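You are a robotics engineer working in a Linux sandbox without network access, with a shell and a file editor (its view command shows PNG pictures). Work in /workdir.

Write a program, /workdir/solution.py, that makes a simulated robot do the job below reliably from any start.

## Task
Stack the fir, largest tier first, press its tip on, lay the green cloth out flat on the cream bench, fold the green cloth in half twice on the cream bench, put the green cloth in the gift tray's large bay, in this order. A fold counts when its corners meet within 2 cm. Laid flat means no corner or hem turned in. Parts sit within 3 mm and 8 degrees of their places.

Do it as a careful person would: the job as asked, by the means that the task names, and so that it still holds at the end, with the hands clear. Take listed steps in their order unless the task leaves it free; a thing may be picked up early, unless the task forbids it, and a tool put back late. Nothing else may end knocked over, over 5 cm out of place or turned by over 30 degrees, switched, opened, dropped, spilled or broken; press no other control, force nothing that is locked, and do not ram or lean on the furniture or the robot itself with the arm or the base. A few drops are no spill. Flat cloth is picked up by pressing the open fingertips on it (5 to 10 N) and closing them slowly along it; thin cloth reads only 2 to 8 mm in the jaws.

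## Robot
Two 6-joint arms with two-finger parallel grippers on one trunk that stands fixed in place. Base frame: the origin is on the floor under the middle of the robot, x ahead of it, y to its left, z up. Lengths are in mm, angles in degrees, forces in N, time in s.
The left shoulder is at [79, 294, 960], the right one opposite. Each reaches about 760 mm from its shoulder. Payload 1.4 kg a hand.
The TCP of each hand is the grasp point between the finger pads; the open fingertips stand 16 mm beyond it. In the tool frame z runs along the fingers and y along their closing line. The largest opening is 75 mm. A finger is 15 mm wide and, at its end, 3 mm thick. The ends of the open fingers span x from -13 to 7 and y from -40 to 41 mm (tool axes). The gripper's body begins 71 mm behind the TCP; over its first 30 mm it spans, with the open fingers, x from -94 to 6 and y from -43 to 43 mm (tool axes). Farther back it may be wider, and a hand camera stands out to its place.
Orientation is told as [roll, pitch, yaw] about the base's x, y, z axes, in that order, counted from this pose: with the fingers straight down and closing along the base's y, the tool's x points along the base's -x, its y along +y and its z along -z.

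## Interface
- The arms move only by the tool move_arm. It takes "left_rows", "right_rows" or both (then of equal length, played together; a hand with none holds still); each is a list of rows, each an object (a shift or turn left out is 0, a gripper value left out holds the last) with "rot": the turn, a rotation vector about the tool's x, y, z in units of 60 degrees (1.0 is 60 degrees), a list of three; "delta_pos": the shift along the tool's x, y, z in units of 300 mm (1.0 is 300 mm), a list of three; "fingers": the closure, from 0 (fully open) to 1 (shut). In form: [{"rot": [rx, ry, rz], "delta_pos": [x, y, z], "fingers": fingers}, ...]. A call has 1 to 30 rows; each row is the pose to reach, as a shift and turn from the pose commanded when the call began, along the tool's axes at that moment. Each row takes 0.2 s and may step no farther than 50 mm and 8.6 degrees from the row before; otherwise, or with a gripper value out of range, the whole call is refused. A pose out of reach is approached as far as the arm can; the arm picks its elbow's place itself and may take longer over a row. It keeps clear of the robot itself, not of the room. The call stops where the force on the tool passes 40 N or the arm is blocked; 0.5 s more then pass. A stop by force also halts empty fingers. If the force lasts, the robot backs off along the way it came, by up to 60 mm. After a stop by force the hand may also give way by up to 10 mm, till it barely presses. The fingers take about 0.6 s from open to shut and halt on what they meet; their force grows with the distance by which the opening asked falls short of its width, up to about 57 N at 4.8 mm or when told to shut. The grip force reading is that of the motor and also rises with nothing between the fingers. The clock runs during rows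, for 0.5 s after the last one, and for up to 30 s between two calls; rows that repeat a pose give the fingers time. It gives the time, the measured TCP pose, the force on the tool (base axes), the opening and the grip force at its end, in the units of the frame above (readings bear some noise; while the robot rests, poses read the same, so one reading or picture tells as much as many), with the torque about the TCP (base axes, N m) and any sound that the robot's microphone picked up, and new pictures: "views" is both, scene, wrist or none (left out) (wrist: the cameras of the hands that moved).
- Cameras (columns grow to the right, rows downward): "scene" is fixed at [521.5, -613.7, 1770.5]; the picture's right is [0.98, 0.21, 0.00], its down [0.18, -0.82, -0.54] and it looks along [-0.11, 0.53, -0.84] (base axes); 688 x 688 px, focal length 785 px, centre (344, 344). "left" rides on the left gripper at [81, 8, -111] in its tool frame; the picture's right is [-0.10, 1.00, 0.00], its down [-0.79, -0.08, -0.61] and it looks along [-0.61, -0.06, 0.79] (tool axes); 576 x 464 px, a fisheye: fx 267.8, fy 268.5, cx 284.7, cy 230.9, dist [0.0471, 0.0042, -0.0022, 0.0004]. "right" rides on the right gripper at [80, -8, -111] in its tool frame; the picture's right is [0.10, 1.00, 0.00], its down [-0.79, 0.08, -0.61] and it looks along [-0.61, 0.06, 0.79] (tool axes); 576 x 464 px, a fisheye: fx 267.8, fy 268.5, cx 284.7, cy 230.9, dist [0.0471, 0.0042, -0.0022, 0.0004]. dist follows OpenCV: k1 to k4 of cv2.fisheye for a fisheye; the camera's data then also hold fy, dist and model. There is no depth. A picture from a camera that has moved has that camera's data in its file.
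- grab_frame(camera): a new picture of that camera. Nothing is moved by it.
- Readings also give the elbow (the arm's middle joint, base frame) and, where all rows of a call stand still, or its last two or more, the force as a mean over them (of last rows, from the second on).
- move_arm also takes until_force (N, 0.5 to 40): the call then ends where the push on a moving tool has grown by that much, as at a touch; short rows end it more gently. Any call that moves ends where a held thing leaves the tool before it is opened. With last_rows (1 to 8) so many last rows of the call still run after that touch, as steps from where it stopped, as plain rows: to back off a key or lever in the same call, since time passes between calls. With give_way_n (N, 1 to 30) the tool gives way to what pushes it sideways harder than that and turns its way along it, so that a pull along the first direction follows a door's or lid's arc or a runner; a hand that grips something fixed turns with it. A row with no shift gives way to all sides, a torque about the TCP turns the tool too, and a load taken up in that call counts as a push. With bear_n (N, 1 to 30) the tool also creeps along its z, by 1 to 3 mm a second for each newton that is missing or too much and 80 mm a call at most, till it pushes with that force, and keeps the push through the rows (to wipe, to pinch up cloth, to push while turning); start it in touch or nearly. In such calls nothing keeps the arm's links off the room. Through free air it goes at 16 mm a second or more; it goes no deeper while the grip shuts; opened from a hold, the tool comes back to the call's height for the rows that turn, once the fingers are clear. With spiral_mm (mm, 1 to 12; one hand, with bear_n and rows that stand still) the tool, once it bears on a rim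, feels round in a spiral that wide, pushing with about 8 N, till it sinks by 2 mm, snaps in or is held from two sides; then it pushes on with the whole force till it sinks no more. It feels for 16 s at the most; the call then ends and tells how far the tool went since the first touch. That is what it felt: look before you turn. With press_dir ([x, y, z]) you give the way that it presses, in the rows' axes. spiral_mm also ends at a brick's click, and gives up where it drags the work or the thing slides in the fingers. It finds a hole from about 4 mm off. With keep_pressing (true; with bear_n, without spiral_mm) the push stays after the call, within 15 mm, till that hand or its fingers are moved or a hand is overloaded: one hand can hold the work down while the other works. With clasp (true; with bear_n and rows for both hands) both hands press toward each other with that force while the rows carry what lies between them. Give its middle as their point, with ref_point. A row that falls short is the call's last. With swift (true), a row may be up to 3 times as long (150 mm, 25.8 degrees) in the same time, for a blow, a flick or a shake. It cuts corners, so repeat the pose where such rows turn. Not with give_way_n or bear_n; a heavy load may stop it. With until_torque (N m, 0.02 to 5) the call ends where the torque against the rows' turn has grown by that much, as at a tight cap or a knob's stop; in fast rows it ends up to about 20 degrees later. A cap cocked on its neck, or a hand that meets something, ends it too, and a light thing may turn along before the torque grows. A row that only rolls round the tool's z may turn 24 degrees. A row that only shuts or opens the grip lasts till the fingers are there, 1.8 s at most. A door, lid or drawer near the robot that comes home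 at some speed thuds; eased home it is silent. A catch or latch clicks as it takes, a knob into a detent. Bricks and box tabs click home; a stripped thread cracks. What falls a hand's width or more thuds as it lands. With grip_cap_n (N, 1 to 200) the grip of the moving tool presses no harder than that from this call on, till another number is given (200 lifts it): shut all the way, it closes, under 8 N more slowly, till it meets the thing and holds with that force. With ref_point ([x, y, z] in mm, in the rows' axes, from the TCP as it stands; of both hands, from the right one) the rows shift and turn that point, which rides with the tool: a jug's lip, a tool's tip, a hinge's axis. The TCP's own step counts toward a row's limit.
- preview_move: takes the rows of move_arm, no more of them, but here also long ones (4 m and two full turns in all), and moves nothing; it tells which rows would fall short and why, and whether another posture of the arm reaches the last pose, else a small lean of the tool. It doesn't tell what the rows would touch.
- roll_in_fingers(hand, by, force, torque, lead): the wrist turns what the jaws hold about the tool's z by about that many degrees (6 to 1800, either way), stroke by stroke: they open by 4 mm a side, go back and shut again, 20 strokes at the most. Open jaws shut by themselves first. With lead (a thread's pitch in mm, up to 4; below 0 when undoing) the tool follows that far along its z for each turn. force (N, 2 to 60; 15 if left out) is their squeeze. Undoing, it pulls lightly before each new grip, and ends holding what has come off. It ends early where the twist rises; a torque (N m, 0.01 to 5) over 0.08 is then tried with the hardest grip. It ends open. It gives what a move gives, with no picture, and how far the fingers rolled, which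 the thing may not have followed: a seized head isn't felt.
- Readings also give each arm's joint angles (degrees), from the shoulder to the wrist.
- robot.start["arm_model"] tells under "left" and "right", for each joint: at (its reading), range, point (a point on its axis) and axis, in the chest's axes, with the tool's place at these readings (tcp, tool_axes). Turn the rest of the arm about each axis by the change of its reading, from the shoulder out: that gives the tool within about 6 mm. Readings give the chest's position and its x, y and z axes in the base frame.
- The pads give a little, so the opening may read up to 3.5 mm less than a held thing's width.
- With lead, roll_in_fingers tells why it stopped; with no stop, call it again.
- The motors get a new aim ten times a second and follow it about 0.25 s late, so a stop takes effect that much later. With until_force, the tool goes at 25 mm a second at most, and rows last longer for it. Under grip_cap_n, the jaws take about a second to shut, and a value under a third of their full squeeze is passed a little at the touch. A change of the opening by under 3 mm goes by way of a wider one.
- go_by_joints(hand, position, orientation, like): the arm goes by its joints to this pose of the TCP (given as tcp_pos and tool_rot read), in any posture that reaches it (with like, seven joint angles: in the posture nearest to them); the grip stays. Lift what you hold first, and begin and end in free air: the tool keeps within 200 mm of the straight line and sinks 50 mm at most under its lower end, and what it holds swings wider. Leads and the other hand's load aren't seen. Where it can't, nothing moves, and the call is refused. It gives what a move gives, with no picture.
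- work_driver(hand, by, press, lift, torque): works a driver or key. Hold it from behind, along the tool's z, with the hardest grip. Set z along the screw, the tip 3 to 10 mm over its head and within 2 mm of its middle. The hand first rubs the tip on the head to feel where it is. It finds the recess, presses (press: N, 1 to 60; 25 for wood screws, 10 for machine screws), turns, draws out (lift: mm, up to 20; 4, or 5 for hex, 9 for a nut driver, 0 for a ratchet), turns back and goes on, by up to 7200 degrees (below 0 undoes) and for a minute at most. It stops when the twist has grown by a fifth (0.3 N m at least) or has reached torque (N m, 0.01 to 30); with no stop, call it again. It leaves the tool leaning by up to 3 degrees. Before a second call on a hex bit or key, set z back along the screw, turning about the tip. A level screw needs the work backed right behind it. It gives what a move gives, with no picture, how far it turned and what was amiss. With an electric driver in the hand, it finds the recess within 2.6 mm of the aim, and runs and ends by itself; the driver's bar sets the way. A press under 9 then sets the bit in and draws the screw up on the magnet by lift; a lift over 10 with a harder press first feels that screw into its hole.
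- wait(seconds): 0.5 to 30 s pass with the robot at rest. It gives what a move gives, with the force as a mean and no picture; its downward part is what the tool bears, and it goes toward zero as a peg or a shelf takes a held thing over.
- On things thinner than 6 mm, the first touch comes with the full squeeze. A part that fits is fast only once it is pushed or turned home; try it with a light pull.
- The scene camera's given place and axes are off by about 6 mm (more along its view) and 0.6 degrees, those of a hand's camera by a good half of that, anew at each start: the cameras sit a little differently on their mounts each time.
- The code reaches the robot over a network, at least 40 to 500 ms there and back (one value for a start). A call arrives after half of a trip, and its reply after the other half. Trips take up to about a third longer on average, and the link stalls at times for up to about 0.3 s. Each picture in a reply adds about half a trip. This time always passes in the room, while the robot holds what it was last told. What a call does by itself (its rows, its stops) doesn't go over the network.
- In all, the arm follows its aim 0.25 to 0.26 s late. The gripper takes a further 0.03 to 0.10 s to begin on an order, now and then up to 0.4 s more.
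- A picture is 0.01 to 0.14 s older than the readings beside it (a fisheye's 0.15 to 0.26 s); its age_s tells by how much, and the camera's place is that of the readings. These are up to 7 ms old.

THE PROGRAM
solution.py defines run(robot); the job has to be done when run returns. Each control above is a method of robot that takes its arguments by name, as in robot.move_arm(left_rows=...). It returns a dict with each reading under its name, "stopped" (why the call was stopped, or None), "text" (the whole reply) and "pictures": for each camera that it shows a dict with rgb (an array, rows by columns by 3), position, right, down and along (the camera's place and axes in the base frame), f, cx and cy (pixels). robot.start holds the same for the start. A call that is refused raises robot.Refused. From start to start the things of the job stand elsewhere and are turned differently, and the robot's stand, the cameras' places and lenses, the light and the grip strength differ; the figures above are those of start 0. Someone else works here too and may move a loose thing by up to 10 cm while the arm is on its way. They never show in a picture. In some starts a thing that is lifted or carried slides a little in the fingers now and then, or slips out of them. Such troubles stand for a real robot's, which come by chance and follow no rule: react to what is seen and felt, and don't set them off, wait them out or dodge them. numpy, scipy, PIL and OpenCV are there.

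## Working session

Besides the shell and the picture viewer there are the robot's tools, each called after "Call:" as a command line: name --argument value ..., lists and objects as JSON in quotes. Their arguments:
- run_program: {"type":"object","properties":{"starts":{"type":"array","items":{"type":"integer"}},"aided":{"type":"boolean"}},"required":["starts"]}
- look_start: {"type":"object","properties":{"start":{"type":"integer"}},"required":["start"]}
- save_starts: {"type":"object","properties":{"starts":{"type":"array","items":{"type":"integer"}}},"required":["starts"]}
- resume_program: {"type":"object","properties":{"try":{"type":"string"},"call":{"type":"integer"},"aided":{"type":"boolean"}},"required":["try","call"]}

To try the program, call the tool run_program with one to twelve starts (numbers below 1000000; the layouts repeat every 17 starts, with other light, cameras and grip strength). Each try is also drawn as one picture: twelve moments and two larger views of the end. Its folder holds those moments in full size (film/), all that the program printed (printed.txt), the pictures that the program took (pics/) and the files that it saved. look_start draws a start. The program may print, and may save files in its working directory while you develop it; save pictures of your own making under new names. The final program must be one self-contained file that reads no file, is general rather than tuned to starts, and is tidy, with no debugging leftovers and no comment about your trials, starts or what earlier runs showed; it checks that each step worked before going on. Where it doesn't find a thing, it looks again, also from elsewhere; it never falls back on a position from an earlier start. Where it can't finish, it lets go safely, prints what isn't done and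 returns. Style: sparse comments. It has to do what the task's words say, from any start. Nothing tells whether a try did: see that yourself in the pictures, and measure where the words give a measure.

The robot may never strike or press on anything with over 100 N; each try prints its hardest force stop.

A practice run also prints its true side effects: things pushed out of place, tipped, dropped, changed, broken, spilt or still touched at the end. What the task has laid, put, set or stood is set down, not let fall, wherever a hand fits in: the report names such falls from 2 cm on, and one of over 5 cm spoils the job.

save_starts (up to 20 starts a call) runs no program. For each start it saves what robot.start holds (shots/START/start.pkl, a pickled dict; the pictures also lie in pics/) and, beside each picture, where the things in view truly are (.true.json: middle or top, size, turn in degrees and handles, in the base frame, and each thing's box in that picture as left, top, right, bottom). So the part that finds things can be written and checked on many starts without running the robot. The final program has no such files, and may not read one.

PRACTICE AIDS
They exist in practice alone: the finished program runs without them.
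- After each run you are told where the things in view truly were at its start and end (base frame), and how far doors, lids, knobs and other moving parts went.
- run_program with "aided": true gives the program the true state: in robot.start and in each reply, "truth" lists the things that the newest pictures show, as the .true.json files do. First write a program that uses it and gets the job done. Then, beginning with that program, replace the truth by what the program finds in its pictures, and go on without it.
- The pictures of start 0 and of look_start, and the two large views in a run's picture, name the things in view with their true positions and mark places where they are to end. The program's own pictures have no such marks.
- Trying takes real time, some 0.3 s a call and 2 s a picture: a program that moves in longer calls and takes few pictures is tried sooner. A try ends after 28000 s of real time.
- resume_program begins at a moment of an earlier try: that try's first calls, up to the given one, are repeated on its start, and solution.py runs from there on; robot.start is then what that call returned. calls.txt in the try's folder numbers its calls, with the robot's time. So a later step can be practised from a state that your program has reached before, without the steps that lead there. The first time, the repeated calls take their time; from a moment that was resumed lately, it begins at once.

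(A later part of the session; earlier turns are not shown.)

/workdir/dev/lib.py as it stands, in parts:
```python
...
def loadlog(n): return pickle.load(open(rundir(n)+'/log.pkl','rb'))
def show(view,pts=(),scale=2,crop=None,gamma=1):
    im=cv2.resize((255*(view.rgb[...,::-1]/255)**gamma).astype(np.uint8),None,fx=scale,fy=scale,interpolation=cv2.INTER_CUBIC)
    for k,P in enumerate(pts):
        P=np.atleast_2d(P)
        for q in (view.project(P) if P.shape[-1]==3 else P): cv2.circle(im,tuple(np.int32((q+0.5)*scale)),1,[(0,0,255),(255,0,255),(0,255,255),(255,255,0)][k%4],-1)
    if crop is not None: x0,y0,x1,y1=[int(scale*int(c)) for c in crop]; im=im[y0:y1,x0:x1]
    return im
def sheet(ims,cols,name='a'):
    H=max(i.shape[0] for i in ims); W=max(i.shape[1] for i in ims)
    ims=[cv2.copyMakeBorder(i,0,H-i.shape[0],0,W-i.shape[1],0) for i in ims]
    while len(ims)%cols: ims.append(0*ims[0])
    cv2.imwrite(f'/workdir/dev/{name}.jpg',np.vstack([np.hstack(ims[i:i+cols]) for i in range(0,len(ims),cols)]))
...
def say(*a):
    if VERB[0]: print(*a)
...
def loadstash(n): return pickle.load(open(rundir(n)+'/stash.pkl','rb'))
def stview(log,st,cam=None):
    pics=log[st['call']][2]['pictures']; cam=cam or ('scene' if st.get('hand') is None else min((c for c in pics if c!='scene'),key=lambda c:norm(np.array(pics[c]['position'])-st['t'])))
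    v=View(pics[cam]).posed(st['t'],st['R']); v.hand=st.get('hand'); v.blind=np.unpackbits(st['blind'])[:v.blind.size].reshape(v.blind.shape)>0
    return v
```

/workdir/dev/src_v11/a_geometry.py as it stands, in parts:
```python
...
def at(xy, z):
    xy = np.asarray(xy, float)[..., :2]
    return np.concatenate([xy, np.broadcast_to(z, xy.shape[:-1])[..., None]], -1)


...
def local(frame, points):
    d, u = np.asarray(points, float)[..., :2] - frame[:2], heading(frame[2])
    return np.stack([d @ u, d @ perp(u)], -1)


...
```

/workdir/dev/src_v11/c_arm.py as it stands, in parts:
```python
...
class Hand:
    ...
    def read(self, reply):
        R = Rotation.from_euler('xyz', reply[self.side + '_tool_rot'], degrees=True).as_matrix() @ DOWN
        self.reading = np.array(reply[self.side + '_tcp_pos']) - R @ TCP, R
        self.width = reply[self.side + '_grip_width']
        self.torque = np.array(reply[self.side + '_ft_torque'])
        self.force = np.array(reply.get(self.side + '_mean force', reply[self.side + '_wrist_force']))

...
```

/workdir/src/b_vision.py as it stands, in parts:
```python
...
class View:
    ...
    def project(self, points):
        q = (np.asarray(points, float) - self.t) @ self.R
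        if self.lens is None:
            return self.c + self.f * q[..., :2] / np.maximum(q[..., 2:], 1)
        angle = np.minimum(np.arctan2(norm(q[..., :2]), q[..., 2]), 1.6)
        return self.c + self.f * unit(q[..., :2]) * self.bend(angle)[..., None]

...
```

```bash
cd /workdir/dev; cat stage.py an16.py rep.py devtail.py xlib.py build.sh; python3 an16.py 41; python3 an16.py 37
```

```text
# stage.py RUN SIZE COLS STEP [starts]: the look that ended a step (d flat, f fold1, g fold2, p packed)
from lib import *
run,W,cols,steps=int(sys.argv[1]),int(sys.argv[2]),int(sys.argv[3]),sys.argv[4]
starts=sys.argv[5:] or sorted((d.split('start')[1] for d in glob.glob(f'/workdir/runs/{run:03d}_*')),key=lambda s:int(s.split('_')[0]))
ims=[]
for s in starts:
    n=f'{run}:{s}'; log=loadlog(n); S=loadstash(n)
    for stp in steps:
        L=[st for st in S if st['step']==stp and st['tag']==('look' if stp in 'df' else 'close')]
        if not L: ims.append(np.zeros((W,W,3),np.uint8)); continue
        st=L[-1]; v=stview(log,st); c=st['centre']; h=st['half']-45
        P=at(grid(c-h,c+h,2*h/W)[:W,:W],742.+5*(stp=='p'))[::-1,::-1]
        im=np.stack([v.sample(v.rgb[...,j],P) for j in (2,1,0)],-1); im=np.uint8(np.clip(im*130/np.median(im[W//3:-W//3,W//3:-W//3,1]),0,255)).copy()
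        px=lambda q: np.int32(W-1-(np.asarray(q)[...,:2]-c+h)[...,::-1]*W/2/h)
        for nm,q in zip('ABCD',st.get('corners',[])): cv2.circle(im,tuple(px(q)),2,(0,0,255),-1); cv2.putText(im,nm,tuple(px(q)+3),0,.4,(0,0,255),1)
        cv2.putText(im,f"{s} {stp}",(3,12),0,.4,(255,0,0),1); ims.append(im)
sheet(ims,cols)
# crease grip: tip height, width, and corner offsets (packet frame: u toward crease 2, v toward crease 1) before/after
from lib import *
import re
def rel(T,frame):
    P=T[:,:2]; c=frame[:2]; u=heading(frame[2]); v=perp(u); m=P[:2].mean(0)
    u=u*np.sign((c-m)@u); v=v*np.sign((c-m)@v)
    return ' '.join('%3.0f,%3.0f'%((q-P[1])@u,(q-P[1])@v) for q in P[[0,2,3]])+' <%2.0f>'%cdist(P,P).max()
for run in sys.argv[1:]:
  for d in sorted(glob.glob(f'/workdir/runs/{int(run):03d}_*')):
    L=open(d+'/say.txt').read().split('\n'); stp=''; out=''; last=None; g=None
    for i,l in enumerate(L):
        if l.startswith('STEP'):
            stp=l[5:]
            if stp=='p': out=rel(*last)+' |'
        if l.startswith('SHEET'): fr=np.array(l[7:l.index(']')].split(),float)
        if l.startswith('TRUE'): last=np.array(eval(l[5:l.index(']]')+2])),fr
        if l.startswith('NOTE') and '=' in l and stp=='p': out+=' '+l[5:]
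        if l.startswith('PINCH') and stp=='p':
            j=max(k for k in range(i) if 'shows' in L[k]); tr=[x for x in L[j:i] if x.startswith(' ') and ' r t ' in x]
            z=[float(re.findall(r'\[([^\]]*)\]',x)[0].split()[2]) for x in tr]; F=[float(re.findall(r'\[([^\]]*)\]',x)[2].split()[2]) for x in tr]
            if g is None: out+=rel(*last)+' |'
            g=1; out+=' dz%4.1f F%2.0f w%s%s'%(z[-2]-z[-3],F[-2],l[7:-1],'STOP'*any('stopped' in x for x in tr))
    if g: print(run,d.split('start')[1],out,'|',rel(*last))
# per look: lies_open, skew, corner mismatches; pinch widths in between
from lib import *
import re
for d in sorted(glob.glob(f'/workdir/runs/{int(sys.argv[1]):03d}_*'),key=lambda d:int(d.split('start')[1].split('_')[0])):
    out=[]
    for l in open(d+'/say.txt'):
        if l.startswith('PINCH'): out.append('w'+l[7:-2].replace(', ','/'))
        if l.startswith('STEP') and l[5] not in 'rc': out.append('|'+l[5:-1])
        if l.startswith('NOTE') and l[5:8] not in ('pee','bay'): out.append(l[5:-1])
        if l.startswith(('rake','rescue')): out.append(l.split()[0].upper())
        if l.startswith('shift'): out.append('S')
        if 'left the tool' in l: out.append('SLIP')
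        elif 'stopped in row' in l: out.append('STOP'+l.split()[1])
        if l.startswith('   shows') and float(l.split()[-1])<.5: out.append('sh'+l.split()[-1])
        if l.startswith('TRUE'):
            P=np.array(eval(l[5:l.index(']]')+2]))[:,:2]; o=float(l.split()[-2])
            if o>.95: s=f'[{o} z{float(l.split()[-1])-740:.0f}]'
            elif .42<o<.58 and norm(P[0]-P[3])<70: s=f'[{norm(P[0]-P[3]):.0f},{norm(P[1]-P[2]):.0f}]'
            elif .42<o<.58 and norm(P[0]-P[1])<70: s=f'[{norm(P[0]-P[1]):.0f},{norm(P[3]-P[2]):.0f}]'
            elif o<=.42: s=f'<{cdist(P,P).max():.0f}>'
            else: s=f'[{o}]'
            if not out or out[-1]!=s: out.append(s)
    print(d.split('start')[1],' '.join(out)[:int((sys.argv[2:] or [330])[0])])

import pickle, time, traceback
np.set_printoptions(precision=1, suppress=True, linewidth=250, legacy='1.25')
def say(*a):
    import re
    print(re.sub(r'\[ ', '[', re.sub(r'(?<=\S) +', ' ', ' '.join(map(str, a)))), file=open('say.txt', 'a'))
KNOWN = ('stopped', 'text', 'time_s', 'chest', 'truth', 'pictures', 'left_', 'right_', 'left joints', 'right joints')
def trace(cell, hand, n, options):
    r = cell.reply
    extra = {k: v for k, v in r.items() if not k.startswith(KNOWN)}
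    say('  .', len(cell.robot.log) - 1, hand.side[0], 't', r['time_s'], 'n', n, hand.pose[0], 'e', hand.reading[0] - hand.aim[0], 'F', hand.force, 'w', hand.width, r['stopped'] or '', extra or '')
class Spy:
    def __init__(self, robot):
        self.robot, self.start, self.Refused = robot, robot.start, robot.Refused
        if 'scene' not in robot.start['pictures']: self.start = {**robot.start, **{k: v for k, v in robot.grab_frame(camera='scene').items() if k in ('pictures', 'truth')}}
        self.log = [('start', {}, robot.start)]; self.truth = {}; self.keep(self.start); self.stash = []
    def keep(self, r):
        for o in r.get('truth') or []: self.truth[o['name']] = o
    def __getattr__(self, name):
        def call(**kw):
            r = getattr(self.robot, name)(**kw)
            self.log.append((name, kw, {**r, 'pictures': dict(r['pictures'])}))
            if r['pictures']: self.keep(r)
            return r
        return call
STEP = ['']
def step(name): STEP[0] = name; say('STEP', name)
def stash(cell, tag, view=None, **kw):
    cell.robot.stash.append(dict(tag=tag, step=STEP[0], call=len(cell.robot.log) - 1, bench=cell.bench, tray=cell.tray, **({} if view is None else dict(t=view.t, R=view.R, blind=np.packbits(view.blind), hand=getattr(view, 'hand', None))), **kw))
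_run = globals().get('experiment') or run
def run(robot):
    spy = Spy(robot); t0 = time.process_time()
    try:
        _run(spy)
    except Exception:
        say(traceback.format_exc()); print(traceback.format_exc().strip().split("\n")[-1][-80:])
    finally:
        say('cpu', time.process_time() - t0)
        pickle.dump(spy.log, open('log.pkl', 'wb')); pickle.dump(spy.stash, open('stash.pkl', 'wb'))
CAMS = {0: [521.5, -613.7, 1770.5], 1: [372.6, -1211.0, 1659.7], 2: [624.9, -1571.3, 1806.6], 3: [464.9, -1012.9, 1949.3], 4: [541.3, 654.4, 1662.6], 5: [495.0, 741.3, 1519.6], 6: [213.9, -777.4, 1666.1], 7: [552.3, 870.9, 1549.3], 8: [58.1, 837.9, 1484.3], 9: [291.2, -887.2, 1470.5], 10: [572.0, 682.7, 1718.8], 11: [458.2, -754.1, 1652.9], 12: [675.0, 655.3, 1686.7], 13: [506.8, 692.4, 1680.7], 14: [335.0, -895.3, 1414.1], 15: [661.9, -830.5, 1424.7], 16: [613.0, 672.9, 1626.8], 22: [85.1, -712.2, 1690.9], 39: [486.9, -1230.2, 1707.0], 56: [-91.2, -1307.6, 2136.5], 73: [-97.4, -837.8, 1449.9], 90: [569.4, -1301.0, 1577.3], 107: [-257.2, -1306.9, 2057.9], 124: [-84.1, -1197.5, 1610.6], 141: [-38.8, -874.2, 1444.6], 158: [-80.6, -831.1, 1473.8], 175: [273.8, -999.3, 1409.9], 192: [446.2, -939.5, 1515.1]}
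def start_no(robot):
    return min(CAMS, key=lambda s: norm(np.array(CAMS[s]) - robot.start['pictures']['scene']['position']))
def setup(robot, hands=('left', 'right')):
    cell = Cell(robot); cell.learn_room()
    g = robot.truth['gift tray']; tg = np.array([*g['centre'][:2], 0]); cell.W = lambda p: place(cell.tray, local(tg, p))
    cell.post = cell.W(np.array(tg[:2]) + [-115, 50])
    for h in hands: cell.warm_up(getattr(cell, h))
    return cell
def look(cell, tag, aside=True):
    if aside: view = cell.overlook(cell.bench_points())
    else:
        cell.reply = {'pictures': {}}; view = View(cell.picture('scene')).posed(cell.camera.t, cell.camera.R)
    t = cell.robot.truth['green cloth']; P = cell.W(t['own_corners'])
    say('LOOK', tag, np.round(at(P, np.array(t['own_corners'])[:, 2])).astype(int).tolist(), t['lies_open'], t['top_z']); stash(cell, tag, view, corners=P)
    return P
def on_cloth(xy, z, R):
    return at(xy, z + 1) - lowest_corner(R) * [0.6 * (abs(R[2, 0]) > 0.05)] * [1, 1, 0] - lowest_corner(R) * UP, R
def jaws(cell, hand, stations, prefer=0):
    best = -1e9, None
    for flip in (90, -90):
        for lean in range(-25, 41, 5):
            poses = [on_cloth(xy, z, attitude(b + flip, lean)) for xy, z, b in stations]
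            spare = min(slack(hand.side, *hand.as_read(*pose)) for pose in poses)
            room = min(cell.clearance(hand, *pose, 75, alone=True) for pose in poses)
            merit = 0.4 * min(spare, 12) + 5 * min(spare, 0) + min(room, 15) - 0.15 * abs(lean - prefer)
            if merit > best[0]: best = merit, [R for _, R in poses], flip, lean, spare, room
    say('jaws', hand.side, best[2:])
    return best[1]
def hover(cell, hand, xy, R, gap=75):
    cell.travel(hand, *on_cloth(xy, BENCH_Z + 55, R), gap, views='wrist')
    stash(cell, 'hover', cell.glance(hand))
def pinch(cell, spots, gap, force, rows=6, shift=None):
    cell.follow({h: [(*on_cloth(xy, BENCH_Z + 35, R), gap)] for h, (xy, R) in spots.items()})
    aims = cell.press({h: on_cloth(xy, BENCH_Z, R) for h, (xy, R) in spots.items()}, force)
    cell.follow({h: [(*h.pushing(p + (0 if shift is None else t * at(shift[h], 0.)), R, force), gap * (1 - t)) for t in np.linspace(0, 1, rows + 1)[1:]] for h, (p, R) in aims.items()}, rest=1)
    say('PINCH', [h.width for h in spots])
def wrist(cell, hand, tag):
    view = hand.eye(cell.picture(hand.side)); view.hand = hand.pose; stash(cell, tag, view)
VAR = dict(y0=20, drapes=4, turn=20, most=95, gap=50, taut=0, reach=50, arc=0.42, over=29, less=6, mid=90, open=16,
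           land=[(-25, 75, 130), (8, 45, 140), (0, 14, 145)], draw=[(0, 4), (20, 6), (42, 10), (50, 70)],
           corner=45, depth=42, lean=-8, side=0, end=0)
def snap(C, tag):
    cell = C.cell; cell.reply = {'pictures': {}}; view = View(cell.picture('scene')).posed(cell.camera.t, cell.camera.R)
    t = cell.robot.truth.get('green cloth'); say('SNAP', tag, t and np.int32(t['own_corners']).tolist())
    stash(cell, tag, view, raw=np.mean([h.pose[0] for h in cell.hands if h.gap < 1] or [cell.right.pose[0]], 0), half=max(C.size) * .5 + 90)
def seen(cloth, view, tag='look'):
    cell = cloth.cell; t = cell.robot.truth.get('green cloth'); S = cloth.sheet; kw = {}
    say('SHEET', S.frame, [round(S.flap()[0])], np.round(norm(S.corners - np.roll(S.corners, -1, 0))), 'area', round(area(S.outline) / np.prod(S.size), 3))
    if t and 'gift tray' in cell.robot.truth:
        tg = np.array([*cell.robot.truth['gift tray']['centre'][:2], 0]); T = np.array(t['own_corners']); kw['corners'] = P = place(cell.tray, local(tg, T))
        say('TRUE', np.round(at(P, T[:, 2])).astype(int).tolist(), t['lies_open'], t['top_z'])
    if view.lens is not None: tag = 'close'
    stash(cell, tag, view, centre=S.frame[:2], polys=[S.corners], half=max(S.size) * 0.5 + 80, **kw)
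def peek(cloth, hand, tag):
    if VAR.get('peek'): wrist(cloth.cell, hand, tag)
def variant(C, name, *values):
    import zlib
    v = values[zlib.crc32((name + str(np.round(C.cell.robot.start['pictures']['scene']['position']))).encode()) // 7 % len(values)]
    say('NOTE', f'{name[:3]}={v}'); return v
def true_part(cell, part):
    t = cell.robot.truth.get('fir tip' if part is TIP else part.name.replace(' tier', ' fir tier'))
    if not t: return None
    tg = np.array([*cell.robot.truth['gift tray']['centre'][:2], 0])
    return at(place(cell.tray, local(tg, t['centre'])), t['centre'][2]), t['tilt']
#!/bin/bash
cd /workdir
if [ "$1" = final ]; then cat src/[a-z]_*.py | grep -v '#dev$' > solution.py
else cat src/[a-z]_*.py "$@" dev/devtail.py > solution.py; fi
python3 -m py_compile solution.py && wc -l solution.py; date
41 58  -6,  3 -15,  5  -3,  6 <16> | -7,  4 -15,  6  -2,  6 <16> | dz 3.1 F 1 w2.6 |  -4,  2  -9,  6   9,  4 <18>
41 66  -4, -0  -6, -2   1, -3 < 7> | -5, -0  -5, -4   3, -7 <11> | dz 2.2 F 0 w3.0 |  -3, -0   0, -1   9, -5 <13>
41 67  -2,  2   1,  0   7,  5 < 9> | -3,  3   1, -1   9,  1 <12> | dz 1.6 F 1 w3.4 |  -3,  2   3, -1  10,  1 <13>
41 68  -7,  5 -12,  6   2,  5 <14> | -8,  4 -12,  5   3,  3 <14> | dz 3.1 F 1 w2.8 |  -5,  5  -6,  5   9,  5 <15>
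41 69  -1,  3  -9,  2  -1,  2 < 9> | -2,  3  -8,  0  -0,  1 < 8> | dz 1.1 F 1 w2.6 |  -2,  2   0,  1   7,  1 < 9>
41 71  -6,  1  -7,  4   3,  0 <11> | -7,  1  -7,  3   5, -2 <13> | dz 1.0 F 2 w3.8 |  -4, -0  -1,  4   8,  1 <12>
41 72  -3,  3  -3, -1   3, -3 < 8> | -3,  4  -2, -1   7, -6 <14> | dz 1.3 F 0 w3.4 |  -5,  4   1, -1   9, -3 <16>
41 74  -1,  4  19,  6  22, 11 <24> | -1,  4  19,  5  22, 10 <24> | dz 2.3 F 1 w1.9 |   0,  3  29,  4  33,  7 <33>
41 76  -3,  6  -5, -0   3,  1 < 8> | -3,  6  -3, -2   4,  0 < 9> | dz 0.8 F 1 w2.7 |  -2,  5   1, -0   7,  3 < 9>
41 77  -5,  4  -7,  2   2,  9 <11> | -5,  4  -7, -0   3,  7 <12> | dz 2.0 F 1 w3.0 |  -4,  3  -2, -1  11,  4 <15>
41 78  -4,  2  -9, 11   4,  7 <14> | -4,  2  -9, 10   5,  4 <14> | dz 2.2 F 1 w2.9 |  -3,  1  -2,  9  12,  4 <16>
37 53  -6,  4  -8,  2  -3,  5 < 8> | -5,  3  -6,  0  -0,  2 < 6> | dz 1.8 F 0 w3.0 |  -3,  3   0,  1   8, -0 <11>
37 55  -3,  3 -10,  1   1,  6 <12> | -4,  3 -10,  0   1,  5 <12> | dz 2.1 F 1 w2.6 |  -3,  2  -2,  1   7,  6 <11>
37 57  -1,  4   3,  1  10, -2 <13> | -1,  3   5, -2  12, -4 <15> | dz 1.0 F 0 w3.4 |  -2,  3   5,  1  11,  0 <13>
37 59  -1,  4  -7,  5   1,  9 < 9> | -2,  5  -7,  4   1,  8 < 9> | dz 1.8 F 1 w3.1 |  -2,  4  -1,  4  10,  6 <12>
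37 60  -6,  3 -11,  2  -1,  4 <11> | -7,  3  -9,  1   2,  1 <11> | dz 1.6 F 0 w2.7 |  -3,  2  -1,  3   8,  2 <11>
37 61  -5,  3  -6,  4   3,  0 <10> | -6,  2  -5,  2   4, -3 <11> | dz 1.7 F 1 w3.2 |  -5,  2   0,  3   9, -1 <14>
37 62  -1,  4  -9,  5  -4,  7 <10> | -1,  4  -8,  4  -2,  5 < 9> | dz 1.0 F 1 w2.4 |  -1,  4  -1,  6   5,  5 < 7>
37 63  -3,  3 -10,  5  -0,  5 <11> | -4,  3  -8,  2   3,  0 <11> | dz 0.5 F 1 w2.5 |  -3,  3  -1,  2   8,  3 <11>
37 64  -4,  3  -8,  8  -0,  4 <11> | -5,  3  -8,  6   1,  2 <10> | dz 1.0 F 1 w3.3 |  -3,  3  -0,  8   8,  4 <11>
37 65  -4,  3  -9,  6  -1, 11 <11> | -4,  4  -8,  4  -0,  7 < 9> | dz 1.5 F 1 w2.7 |  -2,  2  -2,  4   5,  8 < 9>
```

```bash
cd /workdir/dev; d=$(ls -d ../runs/041_*start74); awk '/^edge/{f=1} f' $d/say.txt | grep -v "^   lags" | head -70 | cut -c1-220; python3 stage.py 41 400 4 g 74 58
```

```text
edge [443.4 311.7] [417. 123.6 -92.8] 376.89793294595825 53 (array([445. , 343.8, 741. ]), 20, 45)
push [423.8 260.9 -92.8] [423.8 317.1 -92.8] True
  . 198 l t 447.1 n 10 [422.6 261.9 782.2] e [-1.2 1. 1.2] F [-0.4 0.4 0.2] w 0.0 
   glance left 35 / 35 twist [4.4 -18.6 -0.8 -0.1 -0.3 -0.1] x [1.2 0.9 0.8 -0.1 -0.3 0.1] sd [3.6 2.7 2.4] [2.6 0.9 2. ]
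   shows 58 1.0
  . 199 l t 449.3 n 5 [422.5 261.8 749.5] e [-1.2 0.9 1.5] F [-0.4 0.2 1.2] w 0.0 
  . 200 l t 450.9 n 4 [423.7 261. 741.3] e [-2.2 0.5 2.6] F [-2.5 0.5 4.1] w 0.0 
  . 201 l t 453.2 n 7 [422.2 317.8 741.5] e [-3.8 -4.1 2.7] F [-1.8 -1. 3.4] w 0.0 
  . 202 l t 454.8 n 4 [421.7 317.8 788.6] e [-0.5 0. -1.5] F [0.3 0.4 -1.4] w 0.0 
  . 203 l t 457.3 n 8 [256.5 392.7 986. ] e [1.6 1.8 1. ] F [0.6 0.1 0.8] w 0.0 
SHEET [415.1 174.2 177.7] [21] [148. 378. 145. 379.] area 0.944
TRUE [[485, -22, 741], [489, -21, 741], [495, 357, 738], [488, 356, 738]] 0.52 759.0
hidden 0
edge [441.6 360.7] [415.1 174.2 -92.3] 376.89793294595825 4 (array([440.9, 343.9, 741. ]), 20, 45)
  . 205 l t 461.4 n 13 [407.6 364.6 808.8] e [-0.6 0.2 -0.4] F [-0.4 -0.1 0.9] w 59.4 
   glance left 45 / 53 twist [4.2 -20.4 1.2 -0.1 -0.2 -0.3] x [-0.2 0. 1.1 -0.6 -0. 0.2] sd [3.9 5.2 5. ] [3.6 2. 2.2]
   shows 25 0.72
  . 206 l t 464.9 n 11 [253.7 391.5 984.2] e [-1.2 0.6 -0.8] F [0.6 -0.3 -0.6] w 59.4 
SHEET [415. 174.3 177.7] [21] [148. 377. 145. 379.] area 0.944
TRUE [[485, -22, 741], [489, -21, 741], [495, 357, 738], [488, 356, 738]] 0.52 759.0
hidden 0
edge [441.4 360.8] [415. 174.3 -92.3] 376.89793294595825 4 (array([440.7, 343.9, 741. ]), 20, 45)
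  . 208 l t 469.1 n 13 [407.8 365. 808.8] e [-0.1 0.6 -0.4] F [-0.2 0.1 0.7] w 59.4 
   glance left 46 / 53 twist [4. -20.4 2.2 -0.7 -0.2 -0.2] x [-0.1 0.1 0.1 -0. 0. 0. ] sd [3.6 2.1 2.3] [3.6 2. 2.1]
   shows 24 0.71
  . 209 l t 472.7 n 12 [438.3 336.6 737.2] e [-0.2 1. 1. ] F [0.1 0. 1.2] w 59.4 
  . 210 l t 475.3 n 9 [439.6 334.5 772.1] e [-1.1 0.9 1.9] F [-0.5 0.8 0.9] w 59.4 
  . 212 l t 479.6 n 15 [440.2 343.2 746.7] e [-0.4 -0.6 3.8] F [0.1 -1.1 3.2] w 1.9 
PINCH [1.9]
grip 16.9225581385451 -49.99999999999999 [434.1 6.9 741. ]
  . 214 l t 486.9 n 49 [435.2 113.9 853.3] e [-0.8 0. -0.1] F [-1.8 1.4 0.2] w 1.9 
  . 215 l t 491.6 n 49 [433.7 7. 755.5] e [-0.4 0.1 0.5] F [-0.7 2.9 0.8] w 1.9 
  . 217 l t 495.3 n 12 [433.3 -42.1 826.1] e [0.2 1. 1.1] F [2.1 -5.4 -0.3] w 15.9 
  . 218 l t 499.8 n 18 [444.6 131.9 910.7] e [0.3 0.6 0.3] F [0.1 0.3 -0.5] w 74.8 
   glance left 45 / 47 twist [5. -18.2 -0.4 -0.2 -0.4 -0.2] x [0.1 -0.4 1.8 -0.1 -0.1 0.2] sd [4. 3.3 3.4] [1.7 1.8 0.8]
SHEET [414.2 69.2 87.7] [18] [188. 149. 185. 145.] area 0.992
TRUE [[485, -22, 741], [489, -21, 741], [484, -2, 743], [479, 1, 751]] 0.27 777.0
hidden 32
NOTE chk+3+0,17
STEP p
NOTE bay567
nose [418. 162.4 -92.3] 564.2593969887571 24.06117465561695
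swing [414.2 69.2 -92.3] [491.2 7.7 -1.3] [59. -42.4] -2 ['right']
  . 219 l t 503.7 n 10 [254.2 389.2 983.9] e [-0.6 -1.6 -1.1] F [1.4 0.3 0.9] w 74.8 
  . 220 r t 507.2 n 13 [367.4 11.8 782.5] e [-2.1 -0.1 1.5] F [-0.3 -0.3 0. ] w 0.0 
   glance right 25 / 25 twist [4.8 -5. 1.2 1.6 -1.2 -3.3] x [-0.6 -2.7 -2.8 -0.7 -0.2 0.1] sd [2.5 3. 2.4] [1.8 2.1 1.5]
   shows 31 1.0
  . 221 r t 509.3 n 5 [369.3 11.9 749.1] e [-0.2 -0. 1.1] F [-1.6 -0.7 1. ] w 0.0 
  . 222 r t 510.9 n 4 [370.4 13.1 742.4] e [-0.4 0.8 4.7] F [0.3 0.4 4.8] w 0.0 
  . 223 r t 513.3 n 8 [412.8 -33.2 741.5] e [-4.2 1.5 3.7] F [-2.3 -0.5 3.8] w 0.0 
  . 224 r t 515.7 n 8 [468.6 -52.7 741.2] e [-5.6 -0.8 3.7] F [0.8 2.8 5.6] w 0.0 
  . 225 r t 518.2 n 8 [531.7 -44.9 741.7] e [-0.7 -2. 3.9] F [0.5 0.7 4.5] w 0.0 
  . 226 r t 519.8 n 4 [551.2 -35.5 742.1] e [1.6 -1.7 4.3] F [-4.3 -2.4 4.7] w 0.0 
  . 227 r t 521.5 n 4 [550.7 -35.2 788.1] e [-0.5 0.2 -1.9] F [-0.1 0.5 -0.7] w 0.0 
  . 228 r t 526.4 n 20 [256.3 -389.9 984.8] e [1.4 0.9 -0.2] F [0.9 -0.8 0.3] w 0.0 
  . 229 l t 529.5 n 11 [409.6 131.7 909. ] e [-1.1 2.3 0.8] F [-2.4 0.3 -0.5] w 74.8 
   glance left 45 / 48 twist [4.8 -18.2 0.7 -0.2 -0.5 -0. ] x [-0.2 -0.5 1.2 -0.1 -0.1 0.1] sd [2.4 2. 1.6] [1.6 1.5 0.8]
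SHEET [481.5 2. 177.5] [6] [186. 151. 184. 145.] area 0.991
TRUE [[588, 73, 741], [587, 77, 741], [568, 73, 743], [564, 68, 751]] 0.28 777.0
hidden 0
NOTE bay483
nose [389. 6. -2.5] 407.7548928098935 52.14181352924322
swing [481.5 2. -2.5] [411.4 48.1 89.7] [62.1 45.7] 4 ['left']
  . 230 l t 536.7 n 26 [545. 45.6 782. ] e [-0.6 0.6 1. ] F [-1. 0.5 -0.2] w 0.0 
   glance left 57 / 60 twist [3.8 -18.9 0.1 -0.2 -0.2 -0.1] x [0.7 4.7 -1.3 1.1 -0. 0.3] sd [5. 4.7 5.3] [2. 2.6 1. ]
   shows 30 1.0
  . 231 l t 538.8 n 5 [544.3 46.2 749. ] e [-1.2 1.2 1. ] F [-2.6 1.7 0.9] w 0.0 
  . 232 l t 540.6 n 5 [543.1 45.6 742.3] e [2. 1.5 6.4] F [-3.3 1.7 6.4] w 0.0 
  . 233 l t 542.0 n 3 [543.5 46.1 742.6] e [2.3 2. 5.9] F [-3.6 2.3 4.7] w 0.0 
  . 234 l t 544.4 n 8 [510.7 94.4 742.3] e [10.6 -4. 4.4] F [3.9 -2.8 6.9] w 0.0 
```

View /workdir/dev/a.jpg

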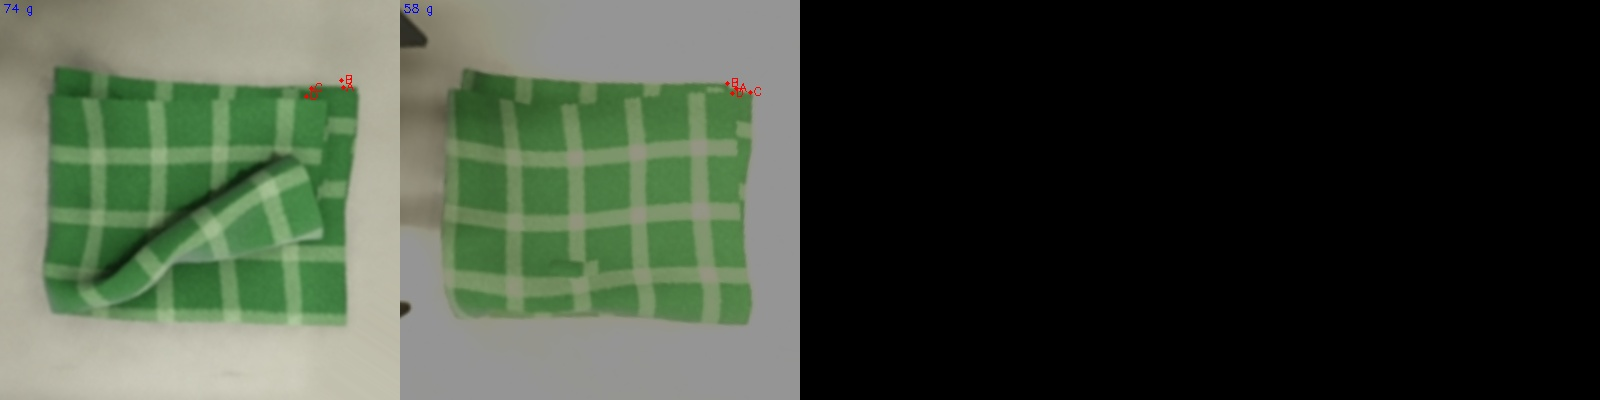

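```bash
cd /workdir/dev; cat film.py; cat > t22.py <<'E'
from lib import *
ims=[]
for n in sys.argv[1:]:
    log=loadlog(n); S=loadstash(n)
    L=[st for st in S if st['step']=='g']
    i=max(k for k,st in enumerate(L) if st['tag']=='edge')
    for st in L[i-1:i+4]:
        v=stview(log,st)
        if st['tag']=='look':
            c=v.project(at(st['centre'],741.)); im=show(v,[],2,(c[0]-130,c[1]-110,c[0]+130,c[1]+110))
        else: im=show(v,[],1,(40,40,540,464),0.8)
        cv2.putText(im,n+st['tag'],(3,12),0,.5,(0,0,255),1); ims.append(cv2.resize(im,(400,340)))
sheet(ims,5)
E
python3 t22.py 41:74 41:58 41:67; cat o1.txt
```

```text
from lib import *
# film.py size cols runs... [-t tags]
a=sys.argv[1:]; tags=None
if '-t' in a: tags=a[a.index('-t')+1].split(','); a=a[:a.index('-t')]
W=int(a[0]); ims=[]
for n in a[2:]:
    log=loadlog(n); k=0
    cnt={}
    for st in loadstash(n):
        cnt[st['tag']]=cnt.get(st['tag'],-1)+1; st['tag']+=str(cnt[st['tag']])
        if 't' not in st or (st['tag'][:5] in ('hover','sight') if tags is None else not any(t in (st['tag'],st['tag'].rstrip('0123456789'),st.get('step'),st.get('step','')+'.'+st['tag'].rstrip('0123456789')) for t in tags)): continue
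        v=stview(log,st)
        if 'raw' in st:
            c=st['raw']*[1,1,.5]+[0,0,370]; q=v.project(c); h=st.get('half',280)*v.f[0]/norm(c-v.t)
            im=cv2.warpAffine(show(v,scale=1,gamma=.75),np.array([[W/2/h,0,W/2-q[0]*W/2/h],[0,W/2/h,W/2-q[1]*W/2/h]]),(W,W))
        elif v.lens is None or 'centre' in st:
            c=st['centre'] if 'centre' in st else np.mean(st['corners'],0); h=st.get('half',270)
            P=at(grid(c-h,c+h,2*h/W)[:W,:W],742.)[::-1,::-1]
            im=np.uint8(np.clip(1.2*np.stack([v.sample(v.rgb[...,j],P) for j in (2,1,0)],-1),0,255)).copy()
            px=lambda q: np.int32(W-1-(np.asarray(q)[...,:2]-c+h)[...,::-1]*W/2/h)
            for nm,q in zip('ABCD',st.get('corners',[])): cv2.circle(im,tuple(px(q)),2,(0,0,255),-1); cv2.putText(im,nm,tuple(px(q)+3),0,.4,(0,0,255),1)
            for poly in st.get('polys',[]): cv2.polylines(im,[px(poly)],True,(255,0,255),1)
        else: im=cv2.resize(show(v,scale=1,crop=(130,70,440,380),gamma=.7),(W,W))
        cv2.putText(im,f"{n} {st['tag']}",(3,12),0,.4,(255,0,0),1); ims.append(im); k+=1
    if k>int(a[1])/2:
        while len(ims)%int(a[1]): ims.append(0*ims[0])
sheet(ims,int(a[1]))
```

View /workdir/dev/a.jpg

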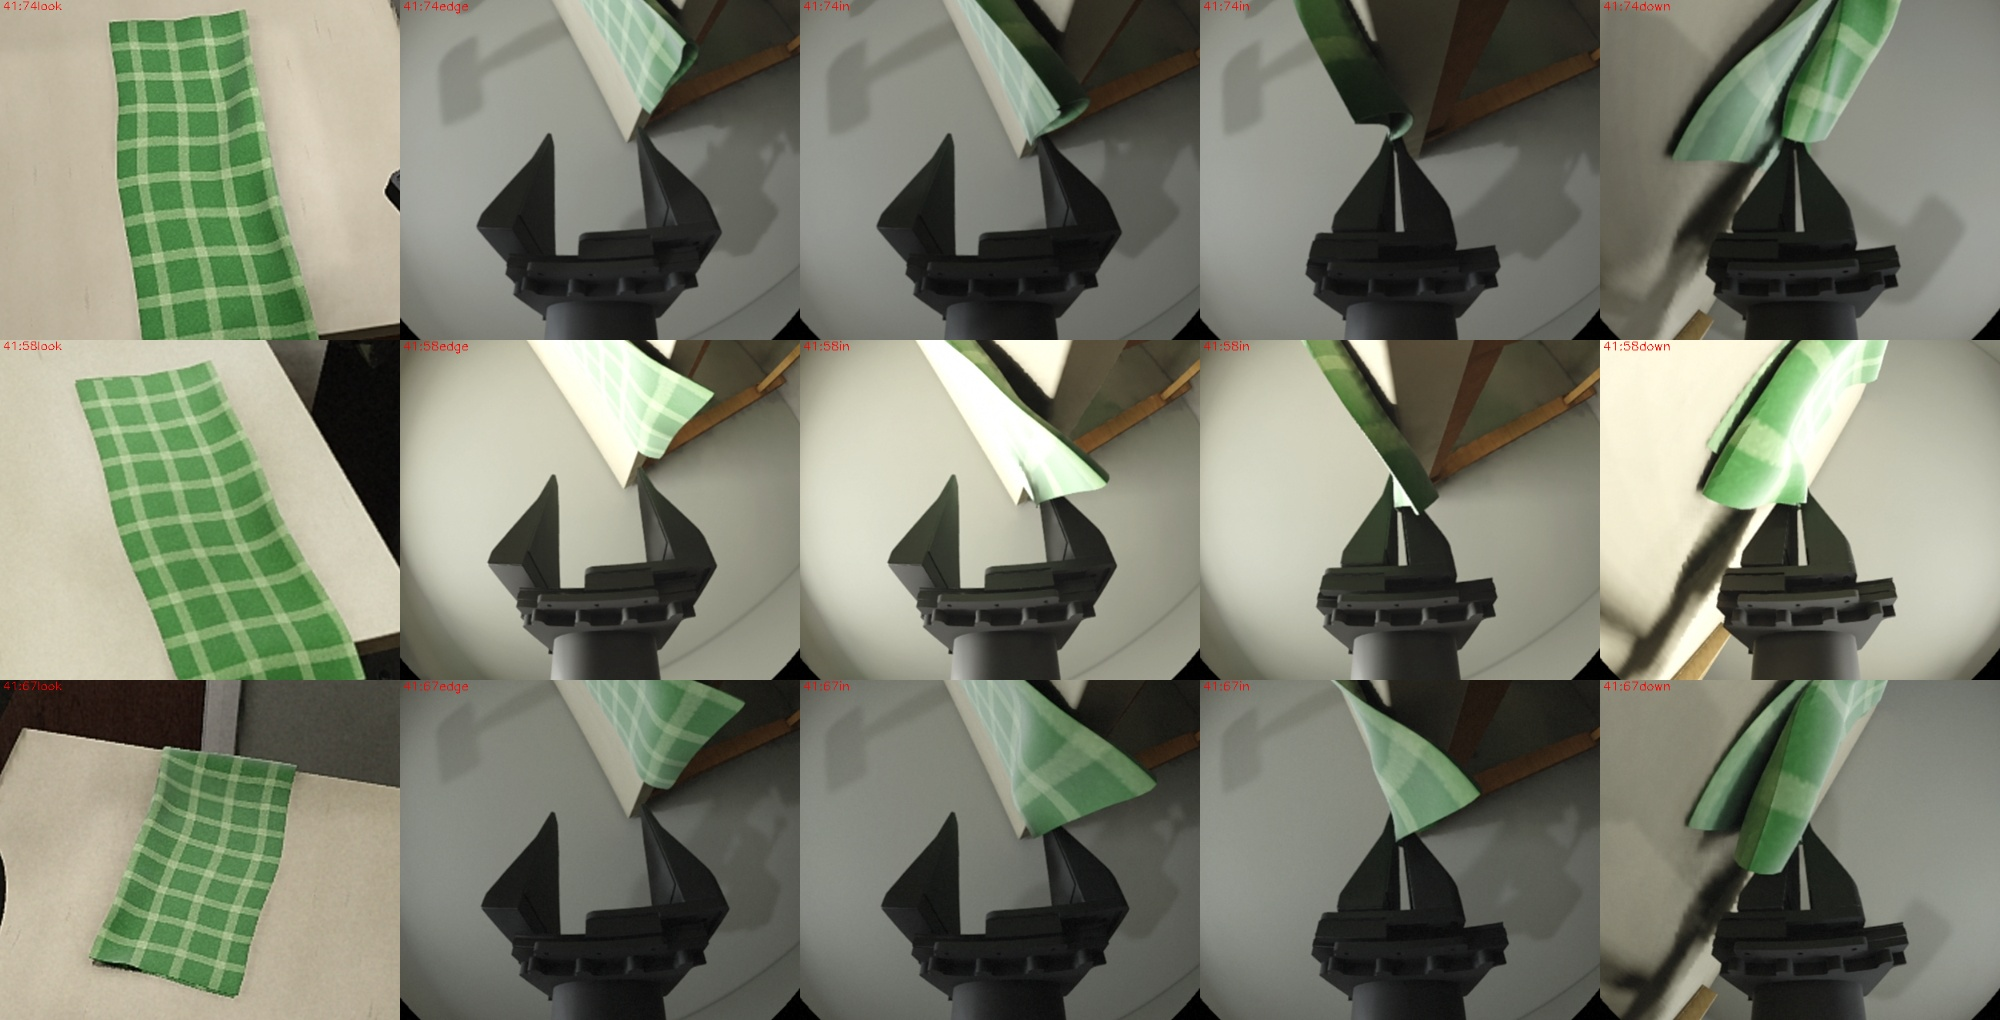

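```bash
cd /workdir/dev; cat > an18.py <<'E'
# fold 2: overhang vs landing error
from lib import *
import re
rows=[]
for run in sys.argv[1:]:
  for d in sorted(glob.glob(f'/workdir/runs/{int(run):03d}_*')):
    L=open(d+'/say.txt').read().split('\n'); stp=''; g=None
    for l in L:
        if l.startswith('room'): bench=np.array(l[6:l.index(']')].split(),float)
        if l.startswith('STEP'): stp=l[5:]
        if l.startswith('SHEET'): fr=np.array(l[7:l.index(']')].split(),float)
        if l.startswith('   shows'): sh=float(l.split()[-1])
        if l.startswith('PINCH'): w=l[7:-1]
        if l.startswith('edge'): yaw=float(re.findall(r'\[([^\]]*)\]',l)[1].split()[2]); length=float(l.split(']')[2].split()[0])
        if l.startswith('grip') and stp=='g': g=float(l.split()[1]); T0=T; w0=w; sh0=sh; qy=float(l.split('[')[1].split()[1])
        if l.startswith('TRUE'):
            T=np.array(eval(l[5:l.index(']]')+2]))
            if g is not None:
                lf=np.argsort(T0[:,1])[2:]; rt=np.argsort(T0[:,1])[:2]
                over=local(bench,T0[lf])[:,1]-450; e=T[lf,1]-T[rt,1].mean()
                print(run,d.split('start')[1],'yaw %.0f len %.0f inward %.0f'%(yaw+90,length,g),'over',np.int32(over),'z',T0[lf,2]-741,'w',w0,'sh',sh0,'q-end %.0f'%(qy-T0[rt,1].mean()),'moved %.0f'%(T[rt,1]-T0[rt,1]).mean(),'err',np.sort(np.int32(e)),'top',l.split()[-1])
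                rows.append((g,yaw+90,e.mean())); break
R=np.array(rows); print(np.corrcoef(R.T)[2], R.mean(0), R.std(0))
E
python3 an18.py 34 35 37 41; cat o1.txt
```

```text
34 23 yaw -3 len 378 inward 24 over [20 23] z [-21 -24] w 2.1 sh 1.0 q-end 28 moved -0 err [-6  3] top 773.0
34 28 yaw -3 len 383 inward 24 over [23 25] z [-23 -17] w 2.2 sh 0.85 q-end 28 moved -1 err [2 5] top 793.0
34 32 yaw -3 len 376 inward 18 over [17 19] z [-15 -16] w 2.2 sh 0.92 q-end 28 moved 0 err [1 6] top 765.0
34 40 yaw -3 len 378 inward 16 over [17 22] z [-14 -15] w 2.1 sh 1.0 q-end 22 moved -0 err [-6  1] top 766.0
34 41 yaw -2 len 377 inward 16 over [15 22] z [ -9 -14] w 2.1 sh 1.0 q-end 25 moved 0 err [ 0 12] top 766.0
34 42 yaw -2 len 370 inward 22 over [16 36] z [-12 -21] w 2.3 sh 0.95 q-end 27 moved 0 err [-17   2] top 770.0
34 43 yaw -3 len 374 inward 15 over [22 24] z [-15 -14] w 2.0 sh 0.77 q-end 23 moved -0 err [-2  5] top 767.0
34 44 yaw -2 len 380 inward 22 over [25 29] z [-15 -12] w 2.2 sh 0.78 q-end 27 moved -0 err [-2  5] top 770.0
34 45 yaw -6 len 385 inward 21 over [18 31] z [-13 -21] w 2.1 sh 0.87 q-end 18 moved 0 err [-18   7] top 774.0
34 46 yaw -4 len 378 inward 17 over [20 25] z [-14 -17] w 2.2 sh 0.84 q-end 21 moved 0 err [-11   0] top 768.0
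34 47 yaw -4 len 374 inward 19 over [19 22] z [-23 -25] w 2.4 sh 0.86 q-end 23 moved -0 err [-8 -2] top 765.0
34 48 yaw -4 len 379 inward 18 over [19 25] z [-14 -15] w 2.0 sh 0.96 q-end 23 moved -0 err [-8  0] top 771.0
35 23 yaw -0 len 313 inward 22 over [18 28] z [ -2 -26] w 1.9 sh 1.0 q-end 14 moved -0 err [-9  8] top 777.0
35 43 yaw -4 len 378 inward 19 over [19 25] z [-14 -15] w 2.4 sh 0.8 q-end 25 moved -0 err [-1  9] top 773.0
35 48 yaw -5 len 374 inward 18 over [21 24] z [-18 -20] w 2.3 sh 0.95 q-end 24 moved -0 err [-11   0] top 770.0
35 49 yaw -3 len 377 inward 16 over [15 22] z [-11 -15] w 2.1 sh 0.91 q-end 26 moved 0 err [-12   0] top 774.0
35 50 yaw -3 len 379 inward 21 over [18 23] z [-13 -16] w 2.1 sh 0.83 q-end 28 moved -1 err [-1  7] top 771.0
35 51 yaw -4 len 377 inward 16 over [19 24] z [-13 -16] w 2.1 sh 0.9 q-end 19 moved 0 err [-12  -4] top 765.0
35 52 yaw -3 len 373 inward 18 over [20 20] z [-22 -23] w 2.3 sh 0.87 q-end 24 moved 0 err [-10  -6] top 765.0
37 53 yaw -5 len 379 inward 22 over [20 24] z [-20 -22] w 2.1 sh 1.0 q-end 25 moved -0 err [-5  0] top 764.0
37 55 yaw -5 len 379 inward 18 over [19 24] z [-14 -16] w 2.0 sh 0.86 q-end 24 moved 0 err [-8  2] top 784.0
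37 57 yaw -3 len 378 inward 18 over [19 21] z [-15 -16] w 2.0 sh 0.88 q-end 24 moved 0 err [ 3 10] top 763.0
37 59 yaw -3 len 374 inward 21 over [20 22] z [-23 -26] w 2.2 sh 1.0 q-end 27 moved -0 err [-6  1] top 772.0
37 60 yaw -6 len 380 inward 17 over [16 22] z [-12 -14] w 2.2 sh 0.86 q-end 21 moved -0 err [-8  2] top 782.0
37 61 yaw -4 len 380 inward 22 over [20 23] z [-16 -19] w 2.1 sh 0.96 q-end 27 moved 0 err [-3  5] top 766.0
37 62 yaw -3 len 374 inward 16 over [21 24] z [-17 -17] w 2.0 sh 1.0 q-end 20 moved -1 err [-8 -3] top 765.0
37 63 yaw -5 len 377 inward 17 over [16 23] z [-13 -16] w 2.1 sh 0.79 q-end 23 moved -0 err [-8  1] top 784.0
37 64 yaw -5 len 378 inward 19 over [19 23] z [-15 -17] w 2.0 sh 0.85 q-end 25 moved -1 err [-6  2] top 764.0
37 65 yaw -5 len 378 inward 17 over [17 22] z [-13 -15] w 2.0 sh 0.93 q-end 25 moved 0 err [-7  2] top 771.0
41 58 yaw -2 len 377 inward 16 over [16 23] z [-12 -14] w 1.9 sh 0.71 q-end 23 moved 0 err [-12   0] top 769.0
41 66 yaw -3 len 375 inward 21 over [19 22] z [-18 -21] w 2.3 sh 0.84 q-end 30 moved 0 err [-4  3] top 766.0
41 67 yaw -4 len 377 inward 19 over [19 22] z [-16 -18] w 2.5 sh 0.86 q-end 25 moved -2 err [2 8] top 780.0
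41 68 yaw -3 len 376 inward 16 over [15 23] z [-12 -17] w 2.2 sh 0.76 q-end 23 moved 0 err [-8  5] top 769.0
41 69 yaw -3 len 375 inward 18 over [20 22] z [-17 -19] w 2.0 sh 0.96 q-end 24 moved 0 err [-8  0] top 784.0
41 71 yaw -3 len 379 inward 17 over [16 22] z [-13 -16] w 2.2 sh 0.88 q-end 23 moved 0 err [-4  6] top 766.0
41 72 yaw -3 len 378 inward 20 over [19 22] z [-17 -19] w 2.3 sh 0.87 q-end 26 moved 0 err [-1  4] top 766.0
41 74 yaw -2 len 377 inward 17 over [20 21] z [-3 -3] w 1.9 sh 0.71 q-end 28 moved 0 err [19 22] top 777.0
41 76 yaw -5 len 378 inward 16 over [16 20] z [-12 -14] w 2.3 sh 0.96 q-end 24 moved -1 err [-3  4] top 770.0
41 77 yaw -4 len 378 inward 15 over [16 23] z [-13 -14] w 2.0 sh 0.5 q-end 20 moved 0 err [-4  4] top 767.0
41 78 yaw -3 len 374 inward 25 over [17 19] z [-26 -28] w 4.3 sh 0.86 q-end 34 moved 2 err [-7  6] top 766.0
[0.  0.3 1. ] [18.7 -3.5 -1. ] [2.7 1.1 5.3]
```

```bash
cd /workdir/runs; for d in 034* 035* 037* 041*; do grep -h "^edge" $d/say.txt | sed 's/.*\] [0-9.]* \(-\?[0-9]*\) .*/\1/' | tr '\n' ' '; echo -n "| "; done; echo; cat ../dev/o1.txt
```

```text
72 7 -3 | 164 10 -3 | 212 3 | 69 5 | 233 5 | 181 -1 | 168 5 6 | 212 12 -1 -1 | 184 14 0 | 173 4 | 176 2 | 169 3 | 103 -1 | | | 161 2 | | 173 3 | 241 5 | 79 0 | 217 5 | 113 3 | 128 -1 | 68 1 0 0 0 0 1 0 | 123 3 | 68 3 | | 174 0 | 175 4 | 226 7 -1 | 166 5 | 187 4 | 179 2 | 182 4 | 228 5 | 211 0 | 129 2 | 181 5 5 | 118 3 | | 75 4 4 | 132 1 | 53 4 4 | 171 5 | 185 6 6 | 222 8 -4 | 
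```

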